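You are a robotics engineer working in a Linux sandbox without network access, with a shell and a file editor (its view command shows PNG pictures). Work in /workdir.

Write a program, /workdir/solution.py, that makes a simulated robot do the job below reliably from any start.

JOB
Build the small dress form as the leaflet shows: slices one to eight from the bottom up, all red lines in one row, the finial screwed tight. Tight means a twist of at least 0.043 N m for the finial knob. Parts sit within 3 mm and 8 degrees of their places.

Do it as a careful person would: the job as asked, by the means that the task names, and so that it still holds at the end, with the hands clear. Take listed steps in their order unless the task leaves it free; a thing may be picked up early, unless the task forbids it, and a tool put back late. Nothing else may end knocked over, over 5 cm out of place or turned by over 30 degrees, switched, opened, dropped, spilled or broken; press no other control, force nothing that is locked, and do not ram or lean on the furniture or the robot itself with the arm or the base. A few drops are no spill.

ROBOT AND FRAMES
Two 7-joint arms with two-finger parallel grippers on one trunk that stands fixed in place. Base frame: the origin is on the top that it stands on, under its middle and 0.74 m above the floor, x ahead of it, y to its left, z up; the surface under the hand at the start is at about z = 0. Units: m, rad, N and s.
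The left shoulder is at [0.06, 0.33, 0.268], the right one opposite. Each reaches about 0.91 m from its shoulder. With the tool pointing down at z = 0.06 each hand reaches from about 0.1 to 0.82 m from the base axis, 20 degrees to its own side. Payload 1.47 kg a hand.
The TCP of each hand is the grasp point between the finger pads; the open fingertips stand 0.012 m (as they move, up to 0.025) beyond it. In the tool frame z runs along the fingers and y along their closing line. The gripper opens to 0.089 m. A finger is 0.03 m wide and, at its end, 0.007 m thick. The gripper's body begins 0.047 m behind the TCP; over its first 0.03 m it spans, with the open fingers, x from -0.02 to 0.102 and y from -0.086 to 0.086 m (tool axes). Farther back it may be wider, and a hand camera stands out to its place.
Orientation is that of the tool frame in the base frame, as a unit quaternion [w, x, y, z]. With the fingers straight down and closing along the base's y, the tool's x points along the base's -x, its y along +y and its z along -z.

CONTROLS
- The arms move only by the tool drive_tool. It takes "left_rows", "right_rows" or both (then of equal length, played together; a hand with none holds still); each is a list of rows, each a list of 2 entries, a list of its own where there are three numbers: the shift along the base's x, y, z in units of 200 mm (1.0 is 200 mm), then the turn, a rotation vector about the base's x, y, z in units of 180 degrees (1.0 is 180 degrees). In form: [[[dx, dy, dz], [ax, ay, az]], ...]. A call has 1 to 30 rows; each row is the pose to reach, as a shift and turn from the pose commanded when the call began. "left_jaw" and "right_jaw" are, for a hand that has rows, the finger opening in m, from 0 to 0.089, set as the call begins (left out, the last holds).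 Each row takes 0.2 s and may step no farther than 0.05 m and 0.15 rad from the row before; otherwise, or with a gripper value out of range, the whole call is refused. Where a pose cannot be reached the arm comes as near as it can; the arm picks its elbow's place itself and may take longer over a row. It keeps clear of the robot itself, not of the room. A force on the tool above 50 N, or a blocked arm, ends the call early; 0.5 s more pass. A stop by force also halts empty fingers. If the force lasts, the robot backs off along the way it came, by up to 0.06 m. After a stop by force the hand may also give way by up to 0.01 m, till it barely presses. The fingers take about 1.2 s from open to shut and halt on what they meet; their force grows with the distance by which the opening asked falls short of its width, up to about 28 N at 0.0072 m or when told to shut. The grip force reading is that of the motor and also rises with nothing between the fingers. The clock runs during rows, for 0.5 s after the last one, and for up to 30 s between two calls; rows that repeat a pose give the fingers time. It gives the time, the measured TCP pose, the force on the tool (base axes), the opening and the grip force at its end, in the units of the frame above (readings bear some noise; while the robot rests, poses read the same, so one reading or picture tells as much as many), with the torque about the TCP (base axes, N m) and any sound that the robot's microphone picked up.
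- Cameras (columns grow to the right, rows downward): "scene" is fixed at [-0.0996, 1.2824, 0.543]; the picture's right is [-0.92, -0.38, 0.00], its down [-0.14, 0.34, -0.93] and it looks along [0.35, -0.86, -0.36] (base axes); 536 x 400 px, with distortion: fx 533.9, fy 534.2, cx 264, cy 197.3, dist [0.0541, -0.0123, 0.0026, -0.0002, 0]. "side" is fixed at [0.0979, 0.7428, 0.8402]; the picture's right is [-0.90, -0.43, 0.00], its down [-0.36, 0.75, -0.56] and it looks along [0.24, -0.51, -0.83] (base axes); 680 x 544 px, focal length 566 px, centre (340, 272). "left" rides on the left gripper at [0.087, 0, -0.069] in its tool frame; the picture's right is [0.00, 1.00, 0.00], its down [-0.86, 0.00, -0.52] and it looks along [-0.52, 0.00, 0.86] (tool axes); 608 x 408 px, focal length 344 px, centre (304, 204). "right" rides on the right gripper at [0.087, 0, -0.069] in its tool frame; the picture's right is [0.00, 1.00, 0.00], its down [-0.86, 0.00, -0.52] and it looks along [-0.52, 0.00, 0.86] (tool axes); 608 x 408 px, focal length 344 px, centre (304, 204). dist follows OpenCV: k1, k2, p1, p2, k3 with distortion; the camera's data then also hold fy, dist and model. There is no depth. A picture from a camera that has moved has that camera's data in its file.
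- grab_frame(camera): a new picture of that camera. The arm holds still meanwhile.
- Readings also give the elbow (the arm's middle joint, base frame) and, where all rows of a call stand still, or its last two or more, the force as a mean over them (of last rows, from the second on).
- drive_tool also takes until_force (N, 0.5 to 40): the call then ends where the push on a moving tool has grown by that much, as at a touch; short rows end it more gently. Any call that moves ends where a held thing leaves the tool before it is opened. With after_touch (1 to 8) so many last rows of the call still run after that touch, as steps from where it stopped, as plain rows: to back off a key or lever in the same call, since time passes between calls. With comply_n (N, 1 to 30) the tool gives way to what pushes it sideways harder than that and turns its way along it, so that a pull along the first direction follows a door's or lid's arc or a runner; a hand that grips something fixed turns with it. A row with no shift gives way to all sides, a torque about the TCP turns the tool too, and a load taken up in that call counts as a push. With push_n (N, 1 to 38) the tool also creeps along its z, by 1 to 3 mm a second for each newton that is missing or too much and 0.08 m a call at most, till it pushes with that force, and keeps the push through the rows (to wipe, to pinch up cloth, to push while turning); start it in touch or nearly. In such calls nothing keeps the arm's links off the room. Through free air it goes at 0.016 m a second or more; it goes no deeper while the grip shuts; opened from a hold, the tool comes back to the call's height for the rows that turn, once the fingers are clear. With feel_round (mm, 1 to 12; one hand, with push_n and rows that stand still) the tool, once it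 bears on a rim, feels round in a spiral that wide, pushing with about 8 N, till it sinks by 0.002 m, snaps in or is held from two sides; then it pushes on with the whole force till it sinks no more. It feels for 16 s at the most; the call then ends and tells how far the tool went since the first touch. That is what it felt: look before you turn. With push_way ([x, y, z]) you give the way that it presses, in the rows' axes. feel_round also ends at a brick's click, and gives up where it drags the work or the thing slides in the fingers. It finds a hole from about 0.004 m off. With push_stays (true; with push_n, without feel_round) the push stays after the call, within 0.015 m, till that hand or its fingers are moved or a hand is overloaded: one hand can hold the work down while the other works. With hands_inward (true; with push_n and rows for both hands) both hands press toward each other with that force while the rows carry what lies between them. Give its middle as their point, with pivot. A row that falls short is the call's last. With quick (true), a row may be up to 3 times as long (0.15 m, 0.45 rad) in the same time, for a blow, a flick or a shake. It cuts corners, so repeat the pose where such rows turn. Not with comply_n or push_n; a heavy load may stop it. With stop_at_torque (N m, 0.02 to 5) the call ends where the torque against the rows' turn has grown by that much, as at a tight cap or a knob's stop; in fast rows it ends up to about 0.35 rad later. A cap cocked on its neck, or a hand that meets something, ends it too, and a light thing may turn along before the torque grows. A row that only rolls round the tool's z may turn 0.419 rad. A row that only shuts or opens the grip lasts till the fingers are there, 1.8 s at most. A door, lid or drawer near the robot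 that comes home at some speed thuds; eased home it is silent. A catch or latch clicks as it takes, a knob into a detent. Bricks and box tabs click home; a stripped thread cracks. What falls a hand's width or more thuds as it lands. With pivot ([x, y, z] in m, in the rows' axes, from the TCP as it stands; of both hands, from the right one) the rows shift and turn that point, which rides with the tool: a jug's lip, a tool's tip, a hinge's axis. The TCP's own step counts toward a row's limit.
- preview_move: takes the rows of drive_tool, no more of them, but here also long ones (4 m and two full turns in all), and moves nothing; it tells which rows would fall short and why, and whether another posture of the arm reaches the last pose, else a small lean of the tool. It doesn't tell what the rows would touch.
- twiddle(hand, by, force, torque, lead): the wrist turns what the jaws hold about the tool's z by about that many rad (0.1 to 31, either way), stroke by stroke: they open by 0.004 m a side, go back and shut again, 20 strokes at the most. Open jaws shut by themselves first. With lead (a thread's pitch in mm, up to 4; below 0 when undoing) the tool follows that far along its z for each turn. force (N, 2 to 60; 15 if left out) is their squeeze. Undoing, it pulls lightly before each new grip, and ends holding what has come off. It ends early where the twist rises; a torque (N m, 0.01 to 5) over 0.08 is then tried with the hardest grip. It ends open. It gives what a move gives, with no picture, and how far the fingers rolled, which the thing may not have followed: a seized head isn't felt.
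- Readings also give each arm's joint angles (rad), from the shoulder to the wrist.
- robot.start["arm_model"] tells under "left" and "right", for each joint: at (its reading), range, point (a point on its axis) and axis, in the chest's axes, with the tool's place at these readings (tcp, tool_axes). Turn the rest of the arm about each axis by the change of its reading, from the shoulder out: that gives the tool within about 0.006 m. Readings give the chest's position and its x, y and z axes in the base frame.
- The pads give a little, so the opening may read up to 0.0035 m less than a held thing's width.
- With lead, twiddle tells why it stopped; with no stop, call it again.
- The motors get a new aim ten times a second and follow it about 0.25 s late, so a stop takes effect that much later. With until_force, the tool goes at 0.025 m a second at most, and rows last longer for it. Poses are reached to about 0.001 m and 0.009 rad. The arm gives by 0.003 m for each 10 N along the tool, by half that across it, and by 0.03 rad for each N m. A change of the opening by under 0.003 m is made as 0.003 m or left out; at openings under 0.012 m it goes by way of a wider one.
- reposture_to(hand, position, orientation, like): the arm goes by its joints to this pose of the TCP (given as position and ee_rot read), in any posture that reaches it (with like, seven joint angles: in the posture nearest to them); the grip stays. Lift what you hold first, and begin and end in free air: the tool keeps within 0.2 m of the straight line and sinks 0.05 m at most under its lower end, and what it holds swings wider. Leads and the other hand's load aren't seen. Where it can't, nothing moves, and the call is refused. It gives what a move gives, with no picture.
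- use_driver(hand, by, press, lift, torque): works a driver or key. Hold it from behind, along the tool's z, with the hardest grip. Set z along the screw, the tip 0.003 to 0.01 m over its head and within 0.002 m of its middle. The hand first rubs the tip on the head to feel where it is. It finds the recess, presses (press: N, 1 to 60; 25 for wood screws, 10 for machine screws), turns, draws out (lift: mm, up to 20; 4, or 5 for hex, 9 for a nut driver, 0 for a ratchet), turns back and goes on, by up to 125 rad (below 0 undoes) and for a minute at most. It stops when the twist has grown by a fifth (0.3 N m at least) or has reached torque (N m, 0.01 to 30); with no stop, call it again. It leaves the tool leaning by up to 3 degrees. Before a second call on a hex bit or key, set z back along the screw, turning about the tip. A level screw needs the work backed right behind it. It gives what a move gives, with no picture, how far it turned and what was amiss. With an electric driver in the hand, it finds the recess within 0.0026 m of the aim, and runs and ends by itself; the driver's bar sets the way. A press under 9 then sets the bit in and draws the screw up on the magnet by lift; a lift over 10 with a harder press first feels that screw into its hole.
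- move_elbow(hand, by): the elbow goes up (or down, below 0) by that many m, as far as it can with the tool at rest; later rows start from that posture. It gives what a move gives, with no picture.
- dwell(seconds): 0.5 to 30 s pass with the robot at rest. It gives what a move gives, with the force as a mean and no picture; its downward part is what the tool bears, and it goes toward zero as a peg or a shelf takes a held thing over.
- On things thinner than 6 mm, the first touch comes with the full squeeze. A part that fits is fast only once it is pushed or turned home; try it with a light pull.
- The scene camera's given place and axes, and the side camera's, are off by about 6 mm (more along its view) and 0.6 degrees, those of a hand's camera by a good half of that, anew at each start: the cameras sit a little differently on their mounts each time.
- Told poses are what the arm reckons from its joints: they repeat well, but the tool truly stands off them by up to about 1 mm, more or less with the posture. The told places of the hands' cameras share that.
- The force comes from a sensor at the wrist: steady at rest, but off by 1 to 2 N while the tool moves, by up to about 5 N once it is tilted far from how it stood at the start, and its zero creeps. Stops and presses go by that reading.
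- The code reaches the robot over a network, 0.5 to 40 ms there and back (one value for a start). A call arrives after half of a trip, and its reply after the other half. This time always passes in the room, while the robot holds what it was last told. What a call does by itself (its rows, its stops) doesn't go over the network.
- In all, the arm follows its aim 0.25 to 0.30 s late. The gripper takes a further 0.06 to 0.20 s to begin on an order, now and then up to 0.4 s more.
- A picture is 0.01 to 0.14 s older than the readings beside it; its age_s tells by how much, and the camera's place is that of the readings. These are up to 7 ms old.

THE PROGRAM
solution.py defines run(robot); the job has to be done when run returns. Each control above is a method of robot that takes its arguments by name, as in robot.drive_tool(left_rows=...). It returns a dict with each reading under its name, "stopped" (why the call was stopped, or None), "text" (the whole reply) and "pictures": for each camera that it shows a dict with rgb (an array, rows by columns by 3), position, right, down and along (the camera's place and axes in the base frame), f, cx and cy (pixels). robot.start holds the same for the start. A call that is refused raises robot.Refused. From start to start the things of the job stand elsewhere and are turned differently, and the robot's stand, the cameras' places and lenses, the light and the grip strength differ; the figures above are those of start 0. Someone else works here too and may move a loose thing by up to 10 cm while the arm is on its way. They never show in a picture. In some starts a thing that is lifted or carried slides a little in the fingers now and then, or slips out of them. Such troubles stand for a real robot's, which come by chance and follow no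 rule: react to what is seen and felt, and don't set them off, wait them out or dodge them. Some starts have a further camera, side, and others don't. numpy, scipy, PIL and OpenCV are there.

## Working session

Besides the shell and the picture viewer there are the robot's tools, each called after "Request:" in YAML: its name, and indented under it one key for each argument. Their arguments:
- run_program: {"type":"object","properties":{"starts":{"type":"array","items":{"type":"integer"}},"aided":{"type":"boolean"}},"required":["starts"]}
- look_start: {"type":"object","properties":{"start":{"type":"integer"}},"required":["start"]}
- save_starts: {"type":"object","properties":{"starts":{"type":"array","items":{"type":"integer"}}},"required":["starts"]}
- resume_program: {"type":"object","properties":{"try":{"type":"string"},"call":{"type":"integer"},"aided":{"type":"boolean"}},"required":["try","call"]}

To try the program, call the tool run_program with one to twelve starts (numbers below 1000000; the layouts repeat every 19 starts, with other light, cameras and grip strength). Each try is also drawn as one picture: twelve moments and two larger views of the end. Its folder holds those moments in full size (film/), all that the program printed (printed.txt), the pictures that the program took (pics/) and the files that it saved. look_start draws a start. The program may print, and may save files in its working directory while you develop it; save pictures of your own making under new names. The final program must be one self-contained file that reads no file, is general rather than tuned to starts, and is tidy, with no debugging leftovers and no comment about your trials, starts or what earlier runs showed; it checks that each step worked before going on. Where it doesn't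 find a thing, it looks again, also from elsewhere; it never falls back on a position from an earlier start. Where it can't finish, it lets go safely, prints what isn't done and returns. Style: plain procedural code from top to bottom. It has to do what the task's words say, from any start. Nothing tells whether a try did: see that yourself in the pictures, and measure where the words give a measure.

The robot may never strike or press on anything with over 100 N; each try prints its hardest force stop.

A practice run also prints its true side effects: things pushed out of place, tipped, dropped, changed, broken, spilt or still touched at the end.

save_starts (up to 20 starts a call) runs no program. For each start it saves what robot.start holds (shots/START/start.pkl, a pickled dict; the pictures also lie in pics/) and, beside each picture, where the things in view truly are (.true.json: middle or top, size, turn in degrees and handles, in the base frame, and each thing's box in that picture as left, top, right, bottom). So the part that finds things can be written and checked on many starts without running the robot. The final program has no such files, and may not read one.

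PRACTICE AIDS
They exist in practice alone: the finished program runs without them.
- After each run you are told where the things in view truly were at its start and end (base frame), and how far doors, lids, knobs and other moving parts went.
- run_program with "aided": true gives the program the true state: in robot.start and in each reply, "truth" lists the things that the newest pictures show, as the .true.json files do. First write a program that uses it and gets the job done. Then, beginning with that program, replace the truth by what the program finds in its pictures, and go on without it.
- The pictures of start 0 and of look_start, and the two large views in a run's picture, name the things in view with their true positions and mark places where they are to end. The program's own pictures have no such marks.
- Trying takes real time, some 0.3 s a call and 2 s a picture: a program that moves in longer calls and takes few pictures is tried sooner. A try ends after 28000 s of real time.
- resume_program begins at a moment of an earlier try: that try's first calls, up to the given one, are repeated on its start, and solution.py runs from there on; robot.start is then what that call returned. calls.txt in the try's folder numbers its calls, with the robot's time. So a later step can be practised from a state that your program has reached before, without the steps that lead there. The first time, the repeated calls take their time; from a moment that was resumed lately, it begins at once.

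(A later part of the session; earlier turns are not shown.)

```bash
cd /workdir && cat src/j_grasp.py
```

```text
# ---------------------------------------------------------------- ways to hold a part
# A grip is (the tool's pose in the part's frame, the width held, a drawback).

LEANS = (0.3, -0.3, 0.45, -0.45, 0.6, 0.9)


def upright_grips(name, leans):
    """Keyed parts are held by their pegs, round ones by the body."""
    model = MODELS[name]
    over = model["rise"] + 0.001
    if not model["period"]:
        holds = [(0, 0.0055, yaw, off, 2 * model["radius"], 0.3 * abs(off))
                 for yaw in np.arange(12) * np.pi / 6 for off in ((0, 0.007, -0.007) if leans == (0,) else (0,))]
    elif name in ("stem", "slice 8"):
        holds = [(0, over, yaw, 0, 0.0102 if name == "stem" else 0.008, 0) for yaw in np.arange(4) * np.pi / 2]
    else:
        holds = [(-0.00065, over, yaw, 0, 0.0316, 0) for yaw in (np.pi / 2, -np.pi / 2)]
        holds += [(-0.012, over, yaw + side, 0, 0.009, 0.011) for yaw in (-0.5, 0, 0.5) for side in (0, np.pi)]
    return [(pointing_down(x, 0, z + 0.005 * abs(np.sin(lean)), yaw, lean)
             @ shift(off + 0.01 * np.sign(lean), 0, -fingertip(width)), width, drawback + 0.01 * abs(lean))
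            for x, z, yaw, off, width, drawback in holds for lean in leans]


def finger_room(name, T, tool, width):
    """How far the fingers' corners stay above the part's lowest point."""
    corners = [[x, side * (width / 2 + 0.007), fingertip(width)] for x in (-0.015, 0.015) for side in (-1, 1)]
    return apply(tool, corners)[:, 2].min() - apply(T, MODELS[name]["vertices"])[:, 2].min()


def righted(name, T, G, width):
    """The most upright pose, on the table at the origin, in which this grip can set down a part that lay at T."""
    for share in np.linspace(1, 0, 21):
        pose = turn(*share * tilt_of(T) * unit(np.cross(T[:3, 2], UP))) @ T
        pose[:3, 3] = 0, 0, -(MODELS[name]["vertices"] @ pose[2, :3]).min()
        tool = pose @ G
        if tool[2, 2] < -0.57 and tool[2, 0] > -0.53 and finger_room(name, pose, tool, width) > 0.0005:
            break
    return pose


def tumbled_grips(name, T):
    """Grips on the body: from its underside for a slice or the plate, else from above and best so as to right it."""
    vertices, grips = MODELS[name]["vertices"], []
    if name in LINED:
        core, frame, depth = np.zeros(3), turn(np.pi, 0, 0), 0.009
    else:
        core, frame, depth = (0.012 if name == "finial" else 0.008) * UP, turn(0, -tilt_of(T), 0), 0.011
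    for yaw, lean, off in product(np.arange(4) * np.pi / 2, (0, 0.25, -0.25, 0.5, -0.45), (0, 0.008, -0.008)):
        tips = shift(*core) @ frame @ pointing_down(0, 0, 0, yaw, lean) @ shift(off, 0, depth)
        x, y, z = apply(inverse(tips), vertices).T
        between = y[(np.abs(x) < 0.015) & (z < 0)]
        width = np.ptp(between)
        G = tips @ shift(0, between.max() - width / 2, -fingertip(min(width, OPEN)))
        raised = max(0.0, 0.002 - finger_room(name, T, T @ G, min(width, OPEN))) / max(-(T @ G)[2, 2], 0.1)
        G = G @ shift(0, 0, -raised)
        endwise = name not in LINED and abs(np.sin(yaw)) > 0.5
        if width < OPEN - 0.012 and raised < depth - 0.003 and not (endwise and abs(T[2, 2]) > 0.3):
            left = abs(off) * 50 + abs(lean) if name in LINED else max(tilt_of(righted(name, T, G, width)), 0.35)
            grips.append((G, width, 0.015 * left + 0.4 * raised))
    return grips


def crowding(view, name, T, G, width):
    """How much stands where the fingers would come down beside the part."""
    x, y = np.meshgrid(np.arange(-0.018, 0.0181, 0.002), width / 2 + np.arange(0.001, 0.017, 0.002))
    prints = np.vstack([np.column_stack([x.ravel(), side * y.ravel(), np.full(x.size, 0.022)]) for side in (1, -1)])
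    slope = roughness(covered_by(view, name, T), apply(T @ G, prints))
    return np.maximum(np.nan_to_num(slope, nan=0.03) - 0.025, 0).mean()


def seat_turns(name):
    """The turns about the form's axis with which a part may be brought to its seat."""
    return [turn(0, 0, yaw) for yaw in np.arange(0, 6.2, MODELS[name]["period"] or np.pi / 6)]


def seat_stroke(name, seat, held):
    """The tool's poses for setting a part on: beside and above the seat, on it, and any rolls needed there."""
    tool = seat @ inverse(held)
    aside = apply(held, MODELS[name]["body"])[:, 0].max() + 0.012
    rolled = [seat @ turn(0, 0, -roll) @ inverse(held) for roll in (0.8, 1.6) if name == "neck block"]
    return [shift(0, 0, 0.05) @ tool @ shift(-max(aside, 0.03), 0, 0), tool, *rolled]


def tried(job, hand, tools):
    """For each tool pose, a drawback that grows each time that this hand has tried it at this step of the job."""
    earlier = [tool for who, tool in job["tried grips"] if who == hand]
    return sum(0.02 * (np.abs(tools - tool).max((1, 2)) < 0.1) for tool in earlier)


def choose_grip(job, hand, name, leans, to_seat):
    """The hand's best grip on a part as (tool in the part's frame, width, posture above it), or None."""
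    T, view = whereabouts(job)[name]
    grips = tumbled_grips(name, T) if is_tumbled(name, T) else upright_grips(name, leans)
    if not grips:
        return None
    options, widths, drawbacks = (np.array(column) for column in zip(*grips))
    tools = T @ options
    Q, gaps = postures(job, hand, np.stack([tools @ shift(0, 0, -0.07), tools], 1), "table")
    if to_seat:
        served = options if MODELS[name]["period"] else options[:1]
        strokes = [seat_stroke(name, seat_of(job, name) @ spin, inverse(G)) for G in served for spin in seat_turns(name)]
        gaps = np.minimum(gaps, postures(job, hand, strokes, "form")[1].reshape(len(served), -1).max(1))
    if is_tumbled(name, T) or not MODELS[name]["period"]:
        drawbacks = drawbacks + [1.5 * crowding(view, name, T, G, width) for G, width, _ in grips]
    merit = np.minimum(gaps, 0.015) - drawbacks - 0.0005 * np.abs(Q[:, 6]) - tried(job, hand, tools)
    best = first_reachable(job, hand, Q, merit, gaps > 0)
    return None if best is None else (options[best], widths[best], Q[best])


def plan_grip(job, name):
    """The hand and grip for a part, and whether that grip also serves to set it on the form."""
    T = whereabouts(job)[name][0]
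    kinds = [(LEANS, False)] if is_tumbled(name, T) else [((0,), True), ((0,), False), (LEANS, False)]
    ways = [(hand, *kind) for kind in kinds for hand in hands_near(job, T[1, 3])]
    earlier = [way for where, way in job["tried ways"] if np.linalg.norm(where - T[:3, 3]) < 0.05]
    for hand, leans, to_seat in sorted(ways, key=lambda way: earlier.count(way) // 2):
        park(job, other_hand(hand))
        grip = choose_grip(job, hand, name, leans, to_seat)
        if grip is not None:
            job["tried ways"].append((T[:3, 3], (hand, leans, to_seat)))
            return hand, grip, to_seat
    return None, None, False


# ---------------------------------------------------------------- taking a part and putting it down

def back_off(job, hand, distance=0.06):
    return glide(job, hand, tool_pose(job, hand) @ shift(0, 0, -distance), 0.015)


def holding(job, hand, width):
    return abs(jaw_of(job, hand) - width) < 0.003


def is_loaded(job, hand):
    return job["shut"][hand] and jaw_of(job, hand) > 0.004


def let_go(job, hand):
    set_jaw(job, hand, jaw_of(job, hand) + 0.012)
    back_off(job, hand)


def grasp(job, hand, name, T, G, width, posture):
    """Measures a part from close by and shuts the fingers on it. Gives its pose in the tool's frame, or None."""
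    set_jaw(job, hand, width + 0.012)
    job["tried grips"].append((hand, T @ G))
    if not travel(job, hand, T @ G @ shift(0, 0, -0.07), posture):
        return None
    forget(job, name)
    views, flat = [look(job, hand)], tilt_of(T) < 0.2 and T[2, 3] < 0.012
    T = measure(views, name, T, 0.012, 0.05)
    if not (likeness(views[0], name, T) if flat else edge_score(views[0], name, T) > 0.38):
        back_off(job, hand, 0.03)
        return None
    glide(job, hand, settled(name, T) @ G @ shift(0, 0, -0.03), 0.012, until_force=6)
    views.append(look(job, hand))
    T = measure(views, name, T, 0.003, 0.05)
    if edge_score(views[1], name, T) > 0.35:
        T = settled(name, T)
        glide(job, hand, T @ G, 0.005, until_force=6)
        if np.linalg.norm((T @ G - tool_pose(job, hand))[:3, 3]) < (0.005 if is_tumbled(name, T) else 0.0025):
            set_jaw(job, hand, 0)
            if holding(job, hand, width):
                return inverse(tool_pose(job, hand)) @ T
            set_jaw(job, hand, width + 0.012)
    back_off(job, hand)
    return None


def lower(job, hand, goal, force):
    """Sinks slowly to just under goal, or till the tool meets something. Gives the height left above goal."""
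    rows = rows_to(job, hand, shift(0, 0, -0.003) @ goal, 0.001)
    across, spin = rows[-1]
    early = np.minimum(1, np.arange(1, len(rows) + 1) / 3)
    rows = [([*across[:2] * part, move[2]], spin * part) for (move, _), part in zip(rows, early)]
    drive(job, hand, rows, until_force=force)
    return (tool_pose(job, hand) - goal)[2, 3]


def free_spots(job, hand, name):
    """A few bare places, well within the hand's reach, that have room for the part; the roomiest first."""
    room, step = job["room"], 0.0025
    grid = np.stack(np.mgrid[0.05:0.6:step, room["middle"] - 0.55:room["middle"] + 0.45:step, 0.004:0.005], 3)[:, :, 0]
    spots = grid.reshape(-1, 3)
    away = cdist(spots[:, :2], [job["arm"][hand]["point"][0, :2], job["arm"][other_hand(hand)]["point"][0, :2],
                                (0.05, 0), job["form"][:2, 3], whereabouts(job)[name][0][:2, 3]])
    aside = spots[:, 1] - room["middle"]
    handy = np.all(away[:, :4] > [0.22, 0.22, 0.16, 0.15], axis=1) & (away[:, 0] < 0.55) & (aside < 0.37) \
        & ((spots[:, 0] < room["leaflet"] - 0.05) | (np.abs(aside) > 0.33)) & (spots[:, 0] < room["leaflet"] + 0.08)
    park(job, other_hand(hand))
    for wanted in (handy & (away[:, 4] < 0.28), handy):
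        for view in views_over(job, hand, spots[wanted][::97], 0.33):
            bare = (roughness(view, grid) < 0.04).astype(np.uint8)
            space = cv2.distanceTransform(bare, cv2.DIST_L2, 5).ravel() * step
            space *= wanted & (np.linalg.norm(spots - camera_of(view)[:3, 3], axis=1) < 0.4)
            fit = np.argsort(-space)[:np.sum(space > max(MODELS[name]["radius"] + 0.007, 0.035))]
            if len(fit):
                return list(spots[fit[::len(fit) // 5 + 1], :2])
    return []


def put_down(job, hand, name, held, T, places):
    """Sets the held part down as upright as it can: at one of these places, or else back at T, where it lay.

    Gives the part's pose, or None.
    """
    pose = righted(name, T, inverse(held), jaw_of(job, hand))
    for (x, y), room in [(place, 0.005) for place in places] + [(T[:2, 3], -0.003)]:
        poses = level_poses([(x, y, 0)], np.arange(12) * np.pi / 6) @ pose
        tools = poses @ inverse(held)
        strokes = np.stack([shift(0, 0, 0.06) @ tools, tools, tools @ shift(0, 0, -0.06)], 1)
        Q, gaps = postures(job, hand, strokes, "table")
        merit = np.minimum(gaps, 0.03) - 0.001 * np.abs(Q - joints(job, hand)).max(1)
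        best = first_reachable(job, hand, Q, merit, gaps > room)
        if best is not None and travel(job, hand, strokes[best, 0], Q[best]):
            glide(job, hand, shift(0, 0, 0.016) @ tools[best], 0.012, until_force=6)
            lower(job, hand, tools[best], 4)
            if is_loaded(job, hand):
                let_go(job, hand)
                return shift(0, 0, TRAY / 2) @ poses[best]
        if not is_loaded(job, hand):
            break
    return None


def unload(job, hand):
    """If the hand still holds something, lowers it straight down till it touches and lets go."""
    if is_loaded(job, hand):
        tool = tool_pose(job, hand)
        glide(job, hand, shift(0, 0, 0.02 - tool[2, 3]) @ tool, 0.01, until_force=4)
        let_go(job, hand)


def plan_meeting(job, giver, name, held):
    """Where the other hand can take an upturned part by its pegs: (its pose, the giver's posture, the grip), or None."""
    taker, count = other_hand(giver), 150
    grips = [grip for grip in upright_grips(name, (0,)) if grip[2] == 0]
    toward = np.pi / 2 * (1 if taker == "left" else -1)
    draws = job["chance"].uniform([0.2, -0.15, 0.16, toward - 1, 1, 0], [0.42, 0.15, 0.38, toward + 1, 1.8, 6.3], (count, 6))
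    poses = np.array([upright(x, y, z, bearing) @ turn(0, slope, 0) @ turn(0, 0, spin)
                      for x, y, z, bearing, slope, spin in draws])
    poses = poses[np.linalg.norm((poses - job["form"])[:, :2, 3], axis=1) > 0.08]
    gives = np.stack([poses @ inverse(held), poses @ inverse(held) @ shift(0, 0, -0.06)], 1)
    Q, gaps = level_postures(job, giver, gives, "table")
    for k in np.argsort(-np.minimum(gaps, 0.025) + 0.001 * np.abs(Q - joints(job, giver)).sum(1))[:min(40, np.sum(gaps > 0.01))]:
        met = supposing(job, giver, Q[k])
        tools = np.array([poses[k] @ G for G, _, _ in grips])
        P, room = level_postures(met, taker, np.stack([tools @ shift(0, 0, -0.07), tools], 1), "form")
        best = first_reachable(met, taker, P, room, room > 0.008)
        if best is not None and gaps[k] > 0.01 and route(job, giver, joints(job, giver), Q[k]):
            return poses[k], Q[k], (*grips[best][:2], P[best])
    return None


def hand_over(job, giver, name, held):
    """Passes an upturned part to the other hand. Gives the hand that then holds it, and its pose in that hand."""
    for _ in range(3):
        plan = plan_meeting(job, giver, name, held) if is_loaded(job, giver) else None
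        if plan and travel(job, giver, plan[0] @ inverse(held), plan[1]) and is_loaded(job, giver):
            taken = grasp(job, other_hand(giver), name, tool_pose(job, giver) @ held, *plan[2])
            if taken is not None:
                let_go(job, giver)
                park(job, giver)
                return other_hand(giver), taken
            park(job, other_hand(giver))
    return giver, held
```

```bash
cd /workdir && cat src/k_build.py src/l_screw.py src/m_run.py
```

```text
# ---------------------------------------------------------------- setting a part on the form

def pose_in_hand(view, name, held):
    """The held part's pose in the tool's frame as this view shows it, or None if it isn't there."""
    T = search(view, name, view["tool"] @ held, 0.005, np.radians([0, -4, 4, -8, 8, -12, 12]) if name in LINED else [0])
    T, _ = refine([view], name, T, [0.003, 0.003, 0.002, 0.03, 0.03, 0.1 if name in LINED else 1e-5])
    return inverse(view["tool"]) @ T if edge_score(view, name, T) > 0.4 else None


def askew(job, name, T):
    """How far a part's red line is turned from the foot's."""
    return wrap(yaw_of(T) - yaw_of(job["form"])) if name in LINED else 0.0


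def aim_on_top(job, view, name):
    """The pose at which the part is to go on, measured from the form's top; None if the top isn't there."""
    top = job["top"]
    T = measure([view], top, seat_of(job, top), 0.01)
    if edge_score(view, top, T) < 0.36:
        return None
    off = (T - seat_of(job, top))[:2, 3]
    if np.linalg.norm(off) > 0.004:
        job["form"] = shift(*off, 0) @ job["form"]
    return upright(*T[:2, 3], SEATS[name], yaw_of(job["form"]) + askew(job, top, T))


def press_home(job, hand, name, seat, held, feel):
    """Lowers the held part onto the pegs, and if it may, feels round for them. True if it went home."""
    goal = seat @ inverse(held)
    if name == "finial":
        return lower(job, hand, goal, 5) < 0.0063
    if name == "neck block":    # nothing shows how its square socket is turned, so it is tried in small steps
        for roll in np.arange(0.0, 1.6, 0.075):
            goal = seat @ turn(0, 0, -roll) @ inverse(held)
            if roll:
                glide(job, hand, shift(0, 0, 0.003) @ tool_pose(job, hand))
                glide(job, hand, shift(0, 0, 0.0105) @ goal, 0.001)
            if lower(job, hand, goal, 5) < 0.002 or jaw_of(job, hand) < 0.004:
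                return True
        return False
    if lower(job, hand, goal, 7) > 0.0025 and feel and jaw_of(job, hand) > 0.004:
        drive(job, hand, [(np.zeros(3), np.zeros(3))] * 3, push_n=8, feel_round=3)
    return (tool_pose(job, hand) - goal)[2, 3] < 0.0025


def square_up(job, hand, name, held):
    """Brings the seated part, within the joints' play, to the form's axis and red line, so that errors don't add up."""
    if MODELS[name]["period"]:
        held = pose_in_hand(look(job, hand), name, held)
    if held is not None:
        T = tool_pose(job, hand) @ held
        off = (job["form"] - T)[:2, 3]
        off = unit(off) * np.clip(np.linalg.norm(off) - 0.0008, 0, 0.002)
        back = np.clip(-askew(job, name, T), -0.2, 0.2)
        if np.linalg.norm(off) > 0.0003 or abs(back) > 0.02:
            glide(job, hand, shift(*off, 0) @ T @ turn(0, 0, back) @ inverse(held), 0.0005)


def set_on(job, hand, name, held, width):
    """Brings the held part to the form and seats it. True if it went home; the hand then still holds it."""
    for attempt in range(4):
        spins = seat_turns(name)
        strokes = [seat_stroke(name, seat_of(job, name) @ spin, held) for spin in spins]
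        Q, gaps = postures(job, hand, strokes, "form")
        best = np.argmax(np.minimum(gaps, 0.02) - 0.001 * np.abs(Q - joints(job, hand)).max(1))
        if gaps[best] < -0.003 or not travel(job, hand, strokes[best][0], Q[best]) or not holding(job, hand, width):
            return False
        view = look(job, hand)
        held = pose_in_hand(view, name, held)
        if held is None:
            return False
        seat = aim_on_top(job, covered_by(view, name, view["tool"] @ held), name)
        if seat is None:
            back_off(job, hand, 0.04)
            if not find_form(job):
                return False
            park(job, other_hand(hand))
            continue
        seat = seat @ spins[best]
        for height, stride in ((0.024, 0.015), (0.013, 0.006)):
            if holding(job, hand, width):
                glide(job, hand, shift(0, 0, height) @ seat @ inverse(held), stride)
        again = pose_in_hand(look(job, hand), name, held)
        if again is not None and np.abs(apply(again - held, MODELS[name]["vertices"])[:, :2]).max() > 0.0012:
            held = again
        for _ in range(2):
            hover = shift(0, 0, 0.013) @ seat @ inverse(held)
            if np.linalg.norm((hover - tool_pose(job, hand))[:2, 3]) > 0.0004:
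                glide(job, hand, hover, 0.003)
        if holding(job, hand, width) and press_home(job, hand, name, seat, held, attempt > 0):
            if holding(job, hand, width) and name != "finial":
                square_up(job, hand, name, held)
            return holding(job, hand, width)
        back_off(job, hand, 0.04)
        if not holding(job, hand, width):
            return False
    return False


def sits_right(job, name, T):
    x, y, z = (T - seat_of(job, name))[:3, 3]
    return np.hypot(x, y) < 0.005 and abs(askew(job, name, T)) < 0.14 and tilt_of(T) < 0.1 \
        and -0.005 < z < (0.007 if name == "finial" else 0.0035)


def is_seated(job, view, name):
    """Whether the view shows the part on its seat."""
    T = measure([view], name, seat_of(job, name), 0.006)
    return edge_score(view, name, T) > 0.36 and sits_right(job, name, T)


def move_part(job, name, hand, grip, to_seat):
    """Takes a part to its seat, or else to a free spot where it stands better. Gives where it was last known to be."""
    T = whereabouts(job)[name][0]
    upturned = name in LINED and is_tumbled(name, T)
    places = [] if to_seat else free_spots(job, other_hand(hand) if upturned else hand, name)
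    park(job, other_hand(hand))
    held = grasp(job, hand, name, T, *grip)
    if held is None:
        return T
    back_off(job, hand)
    if upturned:
        hand, held = hand_over(job, hand, name, held)
    if to_seat and holding(job, hand, grip[1]) and set_on(job, hand, name, held, grip[1]):
        let_go(job, hand)
        if is_seated(job, look(job, hand), name):
            job["top"] = name
    elif is_loaded(job, hand):
        T = put_down(job, hand, name, held, T, places)
        if T is not None and tilt_of(T) < 0.01:
            job["sightings"].append((2.0, name, T, look(job, hand)))
    unload(job, hand)
    last = tool_pose(job, hand) @ held
    if job["shut"][hand]:
        set_jaw(job, hand, 0.02)
    return last


def add_part(job, name):
    """Finds a part and sets it on the form, trying again where something goes wrong. True if it is on."""
    last = None
    for _ in range(14):
        if name not in whereabouts(job) and not find_part(job, name, last):
            return False
        last = whereabouts(job)[name][0]
        if sits_right(job, name, last):
            job["top"] = name
        else:
            hand, grip, to_seat = plan_grip(job, name)
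            if hand is None:
                forget(job, name)
            else:
                last = move_part(job, name, hand, grip, to_seat)
        if job["top"] == name:
            forget(job, name)
            return True
    return False


# ---------------------------------------------------------------- screwing the finial tight

def side_grips():
    """Level grips on the chest, each (the tool's pose in the form's frame, the width held, a drawback)."""
    holds = [(-0.0048, 0.166, yaw, 0, 0.0547, 0) for yaw in (0, np.pi)]
    holds += [(0, 0.15, yaw, rise, 0.073, 0.005) for yaw in (np.pi / 2, -np.pi / 2) for rise in (0, 0.2)]
    return [(pointing_down(0, y, z, yaw + skew, rise - np.pi / 2) @ shift(0, 0, -0.006), width, drawback + 0.06 * abs(skew))
            for y, z, yaw, rise, width, drawback in holds for skew in (0, 0.2, -0.2)]


def plan_screwing(job, hand):
    """The hand's grip on the finial as (tool pose, posture above it), or None."""
    G = pointing_down(0, 0, 0.007 + fingertip(2 * MODELS["finial"]["radius"]), 0)
    tools = [seat_of(job, "finial") @ spin @ G for spin in seat_turns("finial")]
    strokes = [[shift(0, 0, 0.06) @ tool, *(tool @ turn(0, 0, roll) for roll in (0, 1.05, 2.1, 3.15))] for tool in tools]
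    Q, gaps = postures(job, hand, strokes, "form")
    best = first_reachable(job, hand, Q, np.minimum(gaps, 0.02) - 0.002 * np.abs(np.abs(Q[:, 6]) - np.pi / 2), gaps > 0)
    return None if best is None else (tools[best], Q[best])


def plan_steadying(job):
    """The best grip on the chest that leaves the finial to the other hand: (hand, grip, width, posture), or None."""
    options, widths, drawbacks = (np.array(column) for column in zip(*side_grips()))
    tools, plans = job["form"] @ options, []
    for hand in HANDS:
        Q, gaps = level_postures(job, hand, np.stack([tools @ shift(0, 0, -0.085), tools], 1), "form")
        merit = np.minimum(gaps, 0.025) - drawbacks - 0.001 * np.abs(Q - joints(job, hand)).sum(1) - tried(job, hand, tools)
        plans += [(merit[k], hand, k, Q[k]) for k in np.flatnonzero(gaps > 0.003)]
    for _, hand, k, Q in sorted(plans, key=lambda plan: -plan[0]):
        (gripping,), _ = solve_joints(job["arm"][hand], tools[k:k + 1], Q[None])
        if plan_screwing(supposing(job, hand, gripping), other_hand(hand)) and route(job, hand, joints(job, hand), Q):
            return hand, options[k], widths[k], Q
    return None


def measure_torso(job, hand):
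    """The pose of the pile of slices as a level hand sees it, or None if it isn't there."""
    view = look(job, hand)
    T, _ = refine([view], "torso", job["form"], [0.004, 0.004, 0.0005, 0.001, 0.001, 0.02], (20, 8, 6, 5, 4, 3, 2, 2))
    return T if edge_score(view, "torso", T) > 0.3 else None


def steady(job, hand, G, width, posture):
    """Takes the form by its chest. True if the hand holds it."""
    set_jaw(job, hand, OPEN)
    job["tried grips"].append((hand, job["form"] @ G))
    if not travel(job, hand, job["form"] @ G @ shift(0, 0, -0.085), posture):
        return False
    T = measure_torso(job, hand)
    if T is None:
        return False
    if glide(job, hand, shift(*(T - job["form"])[:2, 3], 0) @ job["form"] @ G, 0.008, until_force=5):
        set_jaw(job, hand, 0)
        if holding(job, hand, width):
            return True
    release_form(job, hand)
    return False


def release_form(job, hand):
    set_jaw(job, hand, OPEN)
    back_off(job, hand, 0.085)


def screw_down(job, hand):
    """Turns the finial till the twist has risen to what is asked. True if it has and the finial is down."""
    width = 2 * MODELS["finial"]["radius"]
    set_jaw(job, hand, width + 0.012)
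    plan = plan_screwing(job, hand)
    if plan is None or not travel(job, hand, shift(0, 0, 0.06) @ plan[0], plan[1]):
        return False
    view = look(job, hand)
    T = measure([view], "finial", shift(0, 0, 0.003) @ seat_of(job, "finial"), 0.008)
    if edge_score(view, "finial", T) < 0.4:
        return False
    tight = False
    if glide(job, hand, shift(*(T - seat_of(job, "finial"))[:3, 3]) @ plan[0], 0.008, until_force=5):
        for _ in range(12):
            reply = call(job, "twiddle", hand=hand, by=25, force=15, torque=TWIST, lead=1.0)
            tight = "rose to the torque" in reply["text"]
            if tight or reply["stopped"]:
                break
    if tight:    # the screwing has dragged the neck block to one end of its play: bring it back to the middle
        set_jaw(job, hand, 0)
        glide(job, hand, tool_pose(job, hand) @ turn(0, 0, -0.1))
    set_jaw(job, hand, width + 0.012)
    back_off(job, hand)
    view = look(job, hand)
    T = measure([view], "finial", seat_of(job, "finial"), 0.008)
    return tight and edge_score(view, "finial", T) > 0.4 and T[2, 3] < SEATS["finial"] + 0.002


def tighten(job):
    """One hand steadies the form while the other screws the finial down. True if it is tight."""
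    for attempt in range(4):
        if attempt and not find_form(job):
            return False
        for hand in HANDS:
            park(job, hand)
        plan = plan_steadying(job)
        if plan and steady(job, *plan):
            holder = plan[0]
            tight = screw_down(job, other_hand(holder))
            park(job, other_hand(holder))
            release_form(job, holder)
            if tight:
                return measure_torso(job, holder) is not None
    return False


# ---------------------------------------------------------------- the job

def build(job):
    """Does the job's steps in their order. Gives what isn't done, or None."""
    if not get_ready(job):
        return "the foot wasn't found or didn't stay in place, so nothing is built"
    for name in loose_parts(job):
        if not add_part(job, name):
            return "these parts are not on the form: " + ", ".join(loose_parts(job))
        job.update({"tried grips": [], "tried ways": []})
        print(name, "is on")
    return None if tighten(job) else "the finial isn't known to be tight"


def run(robot):
    job = new_job(robot)
    try:
        undone = build(job)
    except robot.Refused as refusal:
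        undone = f"the work stopped with the {job['top']} on top, as a move was refused ({refusal})"
    for hand in HANDS:
        unload(job, hand)
    for hand in HANDS:
        park(job, hand)
    print("Not done: " + undone if undone else "The dress form is built and its finial is tight.")
```

```bash
cd /workdir && cat src/z_dbg.py ex11.py ex15.py ex12.py mk.py t21.py t23.py t24.py; ls; ls runs 2>/dev/null | tail -30
```

```text
import pickle, time
LOG=[]
STD=('time','left_','right_','chest','left joints','right joints')
LONG=dict(zip(ORDER,['dress form foot','turned stem','oval plate','thigh slice','hip slice','high hip slice','waist slice','midriff slice','bust slice','chest slice','shoulder slice','neck block','finial knob']))
np.set_printoptions(suppress=True,linewidth=200)
def call(job, control, **arguments):
    try:
        reply = getattr(job["robot"], control)(**arguments)
    except job["robot"].Refused as e:
        print('   ! refused',control,str(e)[:300]); raise
    job["now"].update(reply)
    job['n']=job.get('n',0)+1
    ex=[l for l in reply['text'].split('\n') if not l.startswith(STD) and l!='taken' and (reply['stopped'] or not l.startswith('stops so far'))]
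    if (ex or reply['stopped']) and not (control=='preview_move' and 'short' not in reply['text']): print('   !',job['n'],'t%.0f'%job['now']['time'],control,'|'.join(ex)[:360].replace('; the commanded pose now lies on the row\'s line, as far along as the tool got',''))
    if control=='grab_frame':
        c=arguments['camera']; p=reply['pictures'][c]
        if c in HANDS: job.setdefault('lag',[]).append(dif(tool_pose(job,c),told_camera(p)@inverse(job['told mount'][c])))
        LOG.append({'n':job['n'],'tag':job.get('tag',''),'cam':c,'pic':p,'mount':job['mount'].get(c),'told':job['told mount'].get(c),'read':{k:v for k,v in job['now'].items() if k not in('pictures','arm_model','text')}})
    return reply
def status(job,h,tag=''):
    r=job['now']; T=tool_pose(job,h)
    print(tag,h,'#%d t%.1f'%(job.get('n',0),r['time']),(T[:3,3]*1000).round(1),'yaw %.1f'%np.degrees(yaw_of(T)),'F',r[h+'_wrist_force'],'M',r[h+'_moment'],'w',r[h+'_grip_width'],r[h+'_gripper_force'])
def savelog():
    for l in LOG:
        if not isinstance(l['pic']['rgb'],bytes): l['pic']={**l['pic'],'rgb':cv2.imencode('.png',l['pic']['rgb'])[1].tobytes()}
    pickle.dump(LOG,open('log.pkl','wb'))
def dif(A,B):
    E=inverse(A)@B; return np.r_[E[:3,3]*1000,np.degrees(rotvec(E))].round(1)
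def true_pose(t,name):
    b=MODELS[name]['body']; return upright(t['centre'][0],t['centre'][1],t['foot_top_z'][0],np.radians(t['yaw']))@shift(0,-(b[:,1].max()+b[:,1].min())/2,0)
def truth_now(job,name):
    for t in job['now'].get('truth',[]):
        if t['name']==LONG[name]: return true_pose(t,name)
def note(*fits):
    LOG[-1].setdefault('fits',[]).extend(fits)
def aided_job(robot):
    T={t['name']:t for t in robot.start['truth']}; fc=T['dress form foot']['centre']
    job={'robot':robot,'arm':{h:build_arm(robot.start,h) for h in HANDS},'now':dict(robot.start),'form':true_pose(T['dress form foot'],'foot'),'top':'foot',
         'parts':{n:true_pose(T[LONG[n]],n) for n in ORDER[1:] if LONG[n] in T},'trays':[upright(*t['centre'][:2],0,np.radians(t['yaw'])) for n,t in T.items() if 'tray' in n],
         'room':{'leaflet':T['dress form leaflet']['centre'][0]-0.105,'middle':fc[1]}}
    job['told mount']={h:inverse(tool_pose(job,h))@told_camera(robot.start['pictures'][h]) for h in HANDS}; job['mount']=dict(job['told mount'])
    return job

def stack(job,tag):
    o=[]; F=None
    for n in ORDER:
        T=job.get('truths',{}).get(n)
        if n=='foot': F=T
        if T is not None and F is not None: d=dif(F@shift(0,0,SEATS[n]),T); o.append('%s(%.1f,%.1f,%.0f,%.0f)'%(n[:2]+n[-1],d[0],d[1],d[2],d[5]))
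    print(tag,' '.join(o))
def short(x):
    if isinstance(x,np.ndarray) and x.shape==(4,4): return '[%.3f %.3f %.3f y%.0f t%.0f]'%(*x[:3,3],np.degrees(yaw_of(x)),np.degrees(tilt_of(x)))
    if isinstance(x,dict): return 'v'
    if isinstance(x,(tuple,list)): return '('+','.join(short(y) for y in x if not isinstance(y,dict))+')' if len(x)<5 else '..'
    if isinstance(x,np.ndarray): return '.'
    if isinstance(x,(float,np.floating)): return '%.4f'%x
    return str(x)
FULL=[]
def traced(fname,quiet=lambda r:False):
    f=globals()[fname]
    def g(job,*a,**k):
        old=job.get('tag',''); job['tag']=fname+' '+' '.join(x for x in a if isinstance(x,str))
        r=f(job,*a,**k); job['tag']=old
        line='#%d t%.0f %s %s -> %s'%(job.get('n',0),job['now']['time'],fname,' '.join(x for x in a if isinstance(x,str)),short(r))
        FULL.append(line)
        if not quiet(r): say(line)
        return r
    globals()[fname]=g
import builtins
def say(*a): builtins.print(*a)
def print(*a): FULL.append(' '.join(str(x) for x in a))
traced('put_down',lambda r:r is not None); traced('square_up',lambda r:True)
for n in 'find_form calibrate tighten steady screw_down'.split(): traced(n,lambda r:bool(r))
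traced('examine',lambda r:True); traced('find_part',lambda r:bool(r)); traced('survey',lambda r:True); traced('hand_over'); traced('plan_meeting',lambda r:r is not None); traced('close_views',lambda r:True); traced('free_spots',lambda r:len(r)>0)
for n in 'get_ready set_on is_seated press_home add_part'.split(): traced(n,lambda r:bool(r))
for n in 'travel park'.split(): traced(n,lambda r:True)
for n in 'grasp aim_on_top measure_torso'.split(): traced(n,lambda r:r is not None)
traced('plan_grip',lambda r:r[0] is not None); traced('lower',lambda r:True); traced('plan_steadying',lambda r:True)
_measure=measure
def measure(views,name,T,reach,tilt=0.002):
    R=_measure(views,name,T,reach,tilt)
    if reach!=0.004 and LOG:
        note((name,R)); tr=truth_now(JOB,name)
        print('   measure',name,dif(T,R),'edge %.2f'%edge_score(views[-1],name,R),'truth',dif(tr,R) if tr is not None else '')
    return R
_pih=pose_in_hand
def pose_in_hand(view,name,held):
    R=_pih(view,name,held); tr=truth_now(JOB,name)
    if R is None: say('#%d in hand none'%JOB['n'],name)
    else:
        note((name,view['tool']@R)); print('   in hand',name,dif(held,R),'edge %.2f'%edge_score(view,name,view['tool']@R),'truth',dif(tr,view['tool']@R) if tr is not None else '')
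    return R
_new_job=new_job
def new_job(robot):
    global JOB
    JOB=_new_job(robot); return JOB
_add_part=add_part
def add_part(job,name):
    pickle.dump({k:v for k,v in job.items() if k in('arm','room','form','top','told mount','mount','n')}|{'sightings':[(a,b,c) for a,b,c,d in job['sightings']]},open('st_%s.pkl'%name.replace(' ',''),'wb'))
    return _add_part(job,name)
_run=run
def run(robot):
    try: _run(robot); say(FULL[-1],'t%.0f'%JOB['now']['time'],'calls',JOB['n'],'cpu %.0f'%time.process_time(),'lower',sum('lower' in l for l in FULL),'left tool',sum('left the tool' in l for l in FULL),'travel fails',sum('travel' in l and 'False' in l for l in FULL),'leant',sum('leant' in l for l in FULL),'staged',sum('put_down' in l for l in FULL))
    finally: savelog(); open('full.txt','w').write('\n'.join(FULL))
def centre(name,T):
    v=MODELS[name]['vertices']; return apply(T,(v.min(0)+v.max(0))/2)
def truth_of(job,name):
    t=[t for t in job['now'].get('truth',[]) if t['name']==LONG[name]]
    return t[0] if t else None
_examine=examine
def examine(job,name,guess):
    n0=len(LOG); r=_examine(job,name,guess)
    if len(LOG)>n0: LOG[-1]['examine']={'name':name,'guess':guess,'count':len(LOG)-n0,'found':whereabouts(job)[name][0] if r else None}
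    job['exams']=job.get('exams',0)+1
    return r
def drop(job,name,rng):
    hand,grip,_=plan_grip(job,name)
    if hand is None or grasp(job,hand,name,whereabouts(job)[name][0],*grip) is None: return None
    back_off(job,hand)
    h=rng.choice([0.1,0.16,0.22]); side=1 if hand=='left' else -1
    for k in range(20):
        goal=pointing_down(rng.uniform(0.22,job['room']['leaflet']-0.08),job['room']['middle']+side*rng.uniform(0.05,0.3),h+0.04,rng.uniform(0,6.3),rng.uniform(0.6,1.3))
        if travel(job,hand,goal): break
    set_jaw(job,hand,jaw_of(job,hand)+0.02); call(job,'dwell',seconds=1.5); set_jaw(job,hand,0.02)
    return tool_pose(job,hand)
def run(robot):
    job=new_job(robot); rng=np.random.default_rng(int(abs(robot.start['pictures']['left']['rgb'].sum()))%100000)
    try:
        if not get_ready(job): return
        for name in ['stem','finial','neck block','plate',*rng.permutation(SLICES)[:4]]:
            name=str(name); job.update({"tried grips": [], "tried ways": []})
            if name not in whereabouts(job): continue
            last=drop(job,name,rng); out=[name,'#%d'%job['n']]
            if last is None: continue
            for k in range(5):
                job['exams']=0
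                if not find_part(job,name,last):
                    call(job,'grab_frame',camera='scene'); t=truth_of(job,name); out.append('LOST ex%d %s'%(job['exams'],t and (t['centre'],t['tilt']))); break
                T=whereabouts(job)[name][0]; t=truth_of(job,name)
                out.append('[#%d ex%d t%.0f/%s d%s]'%(job['n'],job['exams'],np.degrees(tilt_of(T)),t and t['tilt'],t and ((centre(name,T)-t['centre'])*1000).round().astype(int)))
                if tilt_of(T)<0.04: out.append('OK'); break
                hand,grip,_=plan_grip(job,name)
                if hand is None: out.append('NOGRIP'); break
                last=move_part(job,name,hand,grip,False); forget(job,name)
            say(*out); FULL.append(' '.join(out))
    finally:
        savelog(); open('full.txt','w').write('\n'.join(FULL)); pickle.dump({k:v for k,v in job.items() if k in('arm','room','form','top','told mount','mount','n')},open('st.pkl','wb'))

def stack(job,tag):
    call(job,'grab_frame',camera='scene'); o=[]
    for n in ORDER:
        T=truth_now(job,n)
        if T is not None: d=dif(job['form']@shift(0,0,SEATS[n]),T); o.append('%s(%.0f,%.0f,%.0f)'%(n[:2]+n[-1],d[0],d[1],d[5]))
    print(tag,' '.join(o[3:]))
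def mz(job):
    call(job,'dwell',seconds=0.5); return 'Mz %.3f %.3f w %.4f %.4f'%(job['now']['left_moment'][2],job['now']['right_moment'][2],jaw_of(job,'left'),jaw_of(job,'right'))
def run(robot):
    job={**STATE,'robot':robot,'now':dict(robot.start)}
    stack(job,'before'); status(job,'right'); status(job,'left')
    set_jaw(job,'right',0); status(job,'right'); stack(job,'full')
    for k in range(3):
        r=call(job,'twiddle',hand='left',by=25,force=15,torque=0.06,lead=1.0); print(mz(job)); stack(job,'tw')
        if 'twist' in r['text']: break
    set_jaw(job,'left',0); print(mz(job))
    for k in range(10):
        drive(job,'left',[(np.zeros(3),np.array([0,0,-0.025]))]); print(k,'%.1f'%np.degrees(yaw_of(tool_pose(job,'left'))),mz(job))
        if k%2: stack(job,'  ')
        if abs(job['now']['left_moment'][2])>0.3: break
import sys,glob,base64,zlib
s=''.join(open(f).read() for f in sorted(glob.glob('/workdir/src/[a-y]_*.py')))
if len(sys.argv)>1:
    s+=open('/workdir/src/z_dbg.py').read()
    if len(sys.argv)>2: s+='\nimport base64,zlib\nSTATE=pickle.loads(zlib.decompress(base64.b64decode(%r)))\n'%base64.b64encode(zlib.compress(open(sys.argv[2],'rb').read()))
    s+=open(sys.argv[1]).read()
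open('/workdir/solution.py','w').write(s)
compile(s,'solution.py','exec')
from dev import *
def exams(run):
    V=views_of(load(run)); out=[]
    for i,v in enumerate(V):
        e=v['l'].get('examine')
        if e:
            t=[t for t in v['l']['read'].get('truth',[]) if t['name']==NAME[e['name']]]
            out.append({**e,'views':V[i-e['count']+1:i+1],'truth':t[0] if t else None,'n':v['l']['n'],'run':run})
    return out
if __name__=='__main__':
    ims=[]
    for run in ('025_start0','025_start2','025_start5'):
        for e in exams(run):
            if e['name']=='stem' and e['found'] is not None and abs(np.degrees(tilt_of(e['found']))-94)<5:
                best=max((fit_freely(e['views'],'stem',e['found']@turn(0,0,s)) for s in np.arange(9)*np.pi/18),key=lambda T:np.mean([edge_score(v,'stem',T) for v in e['views']]))
                print(run,e['n'],[round(float(edge_score(v,'stem',best)),2) for v in e['views']])
                v=min(e['views'],key=lambda v:abs(unit(apply(inverse(best),camera_of(v)[:3,3]))[2]))
                # rectified side view, 12 px/mm
                eye=apply(inverse(best),camera_of(v)[:3,3]); side=unit(np.cross(UP,eye)); Z,R=np.meshgrid(np.arange(-3,39,1/12),np.arange(-17,17,1/12))
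                im=pixels(v['rgb'],project(v,(R[...,None]*side+Z[...,None]*UP)/1000,best)); im=np.clip((im/255)**0.6*255,0,255).astype(np.uint8).copy()
                for z in range(0,36,5): cv2.line(im,((z+3)*12,0),((z+3)*12,408),(0,255,255),1)
                for r in (-14,-10,10,14): cv2.line(im,(0,(r+17)*12),(504,(r+17)*12),(0,255,0),1)
                cv2.putText(im,'%.2f'%unit(eye)[2],(5,18),0,0.6,(0,0,255),2); ims.append(im)
    mos(ims,3,'v/a.png')
from t21 import *
cv2.setNumThreads(1)
def centre(name,T):
    v=MODELS[name]['vertices']; return apply(T,(v.min(0)+v.max(0))/2)
for run in sys.argv[1:]:
    for e in exams(run):
        if os.environ.get("ONLY") and (e["name"] in LINED)!=(os.environ["ONLY"]=="L"): continue
        n=e['name']; t0=time.time(); sc,T=likeliest_pose(e['views'],n,e['guess']); t=e['truth']
        d=(centre(n,T)-t['centre'])*1000 if t else None
        ok=t and np.linalg.norm(d)<4 and abs(np.degrees(tilt_of(T))-t['tilt'])<12
        print('%s %s #%d %-10s v%d lik %.2f edge %.2f tilt %.0f/%s d %s low %.0f  %.0fs'%('  ' if ok else 'XX',run[4:],e['n'],n,len(e['views']),sc,np.mean([edge_score(v,n,T) for v in e['views']]),np.degrees(tilt_of(T)),t and t['tilt'],t and d.round().astype(int),lowest_point(n,T)*1000,time.time()-t0))
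        for v in e['views']: v.pop('maps',None)
from t21 import *
ims=[]
for arg in sys.argv[1:]:
    run,ns=arg.split(':'); ns=[int(n) for n in ns.split(',')]
    for e in exams(run):
        if e['n'] in ns:
            sc,T=likeliest_pose(e['views'],e['name'],e['guess'])
            for v in (e['views']+e['views']*2)[:3]:
                im=draw(v,[outline(v,MODELS[e['name']],T,3),outline(v,MODELS[e['name']],e['guess'],7)],260,half=60 if e['name'] not in LINED else 120).copy(); cv2.putText(im,'%s #%d %.2f %.2f'%(run[4:],e['n'],edge_score(v,e['name'],T),tumbled_likeness(v,e['name'],T)),(3,14),0,0.5,(0,0,255),1); ims.append(im)
mos(ims,6,'v/a.png')
ba.pkl
ba2.pkl
dev.py
dig.pkl
ex10.py
ex11.py
ex12.py
ex13.py
ex14.py
ex15.py
ex6.py
ex7.py
ex8.py
ex9.py
feas.py
feas2.py
feas3.py
lay.txt
mk.py
mos.py
old
pics
rect.py
runs
shots
show.py
solution.py
src
st8.pkl
start0
sub.py
t10.py
t11.py
t12.py
t13.py
t14.py
t15.py
t16.py
t17.py
t18.py
t19.py
t2.py
t20.py
t21.py
t22.py
t23.py
t24.py
t3.py
t4.py
t5.py
t6.py
t7.py
t8.py
t9.py
truth0.pkl
v
yaws.py
022_start62
022_start64
022_start65
022_start67
022_start68
022_start70
022_start71
022_start73
022_start74
023_start0
023_start11
023_start13
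023_start16
023_start18
023_start2
023_start5
023_start8
024_start67
024_start70
024_start71
024_start76
024_start77
024_start79
024_start82
024_start83
024_start85
024_start86
025_start0
025_start2
025_start5
```

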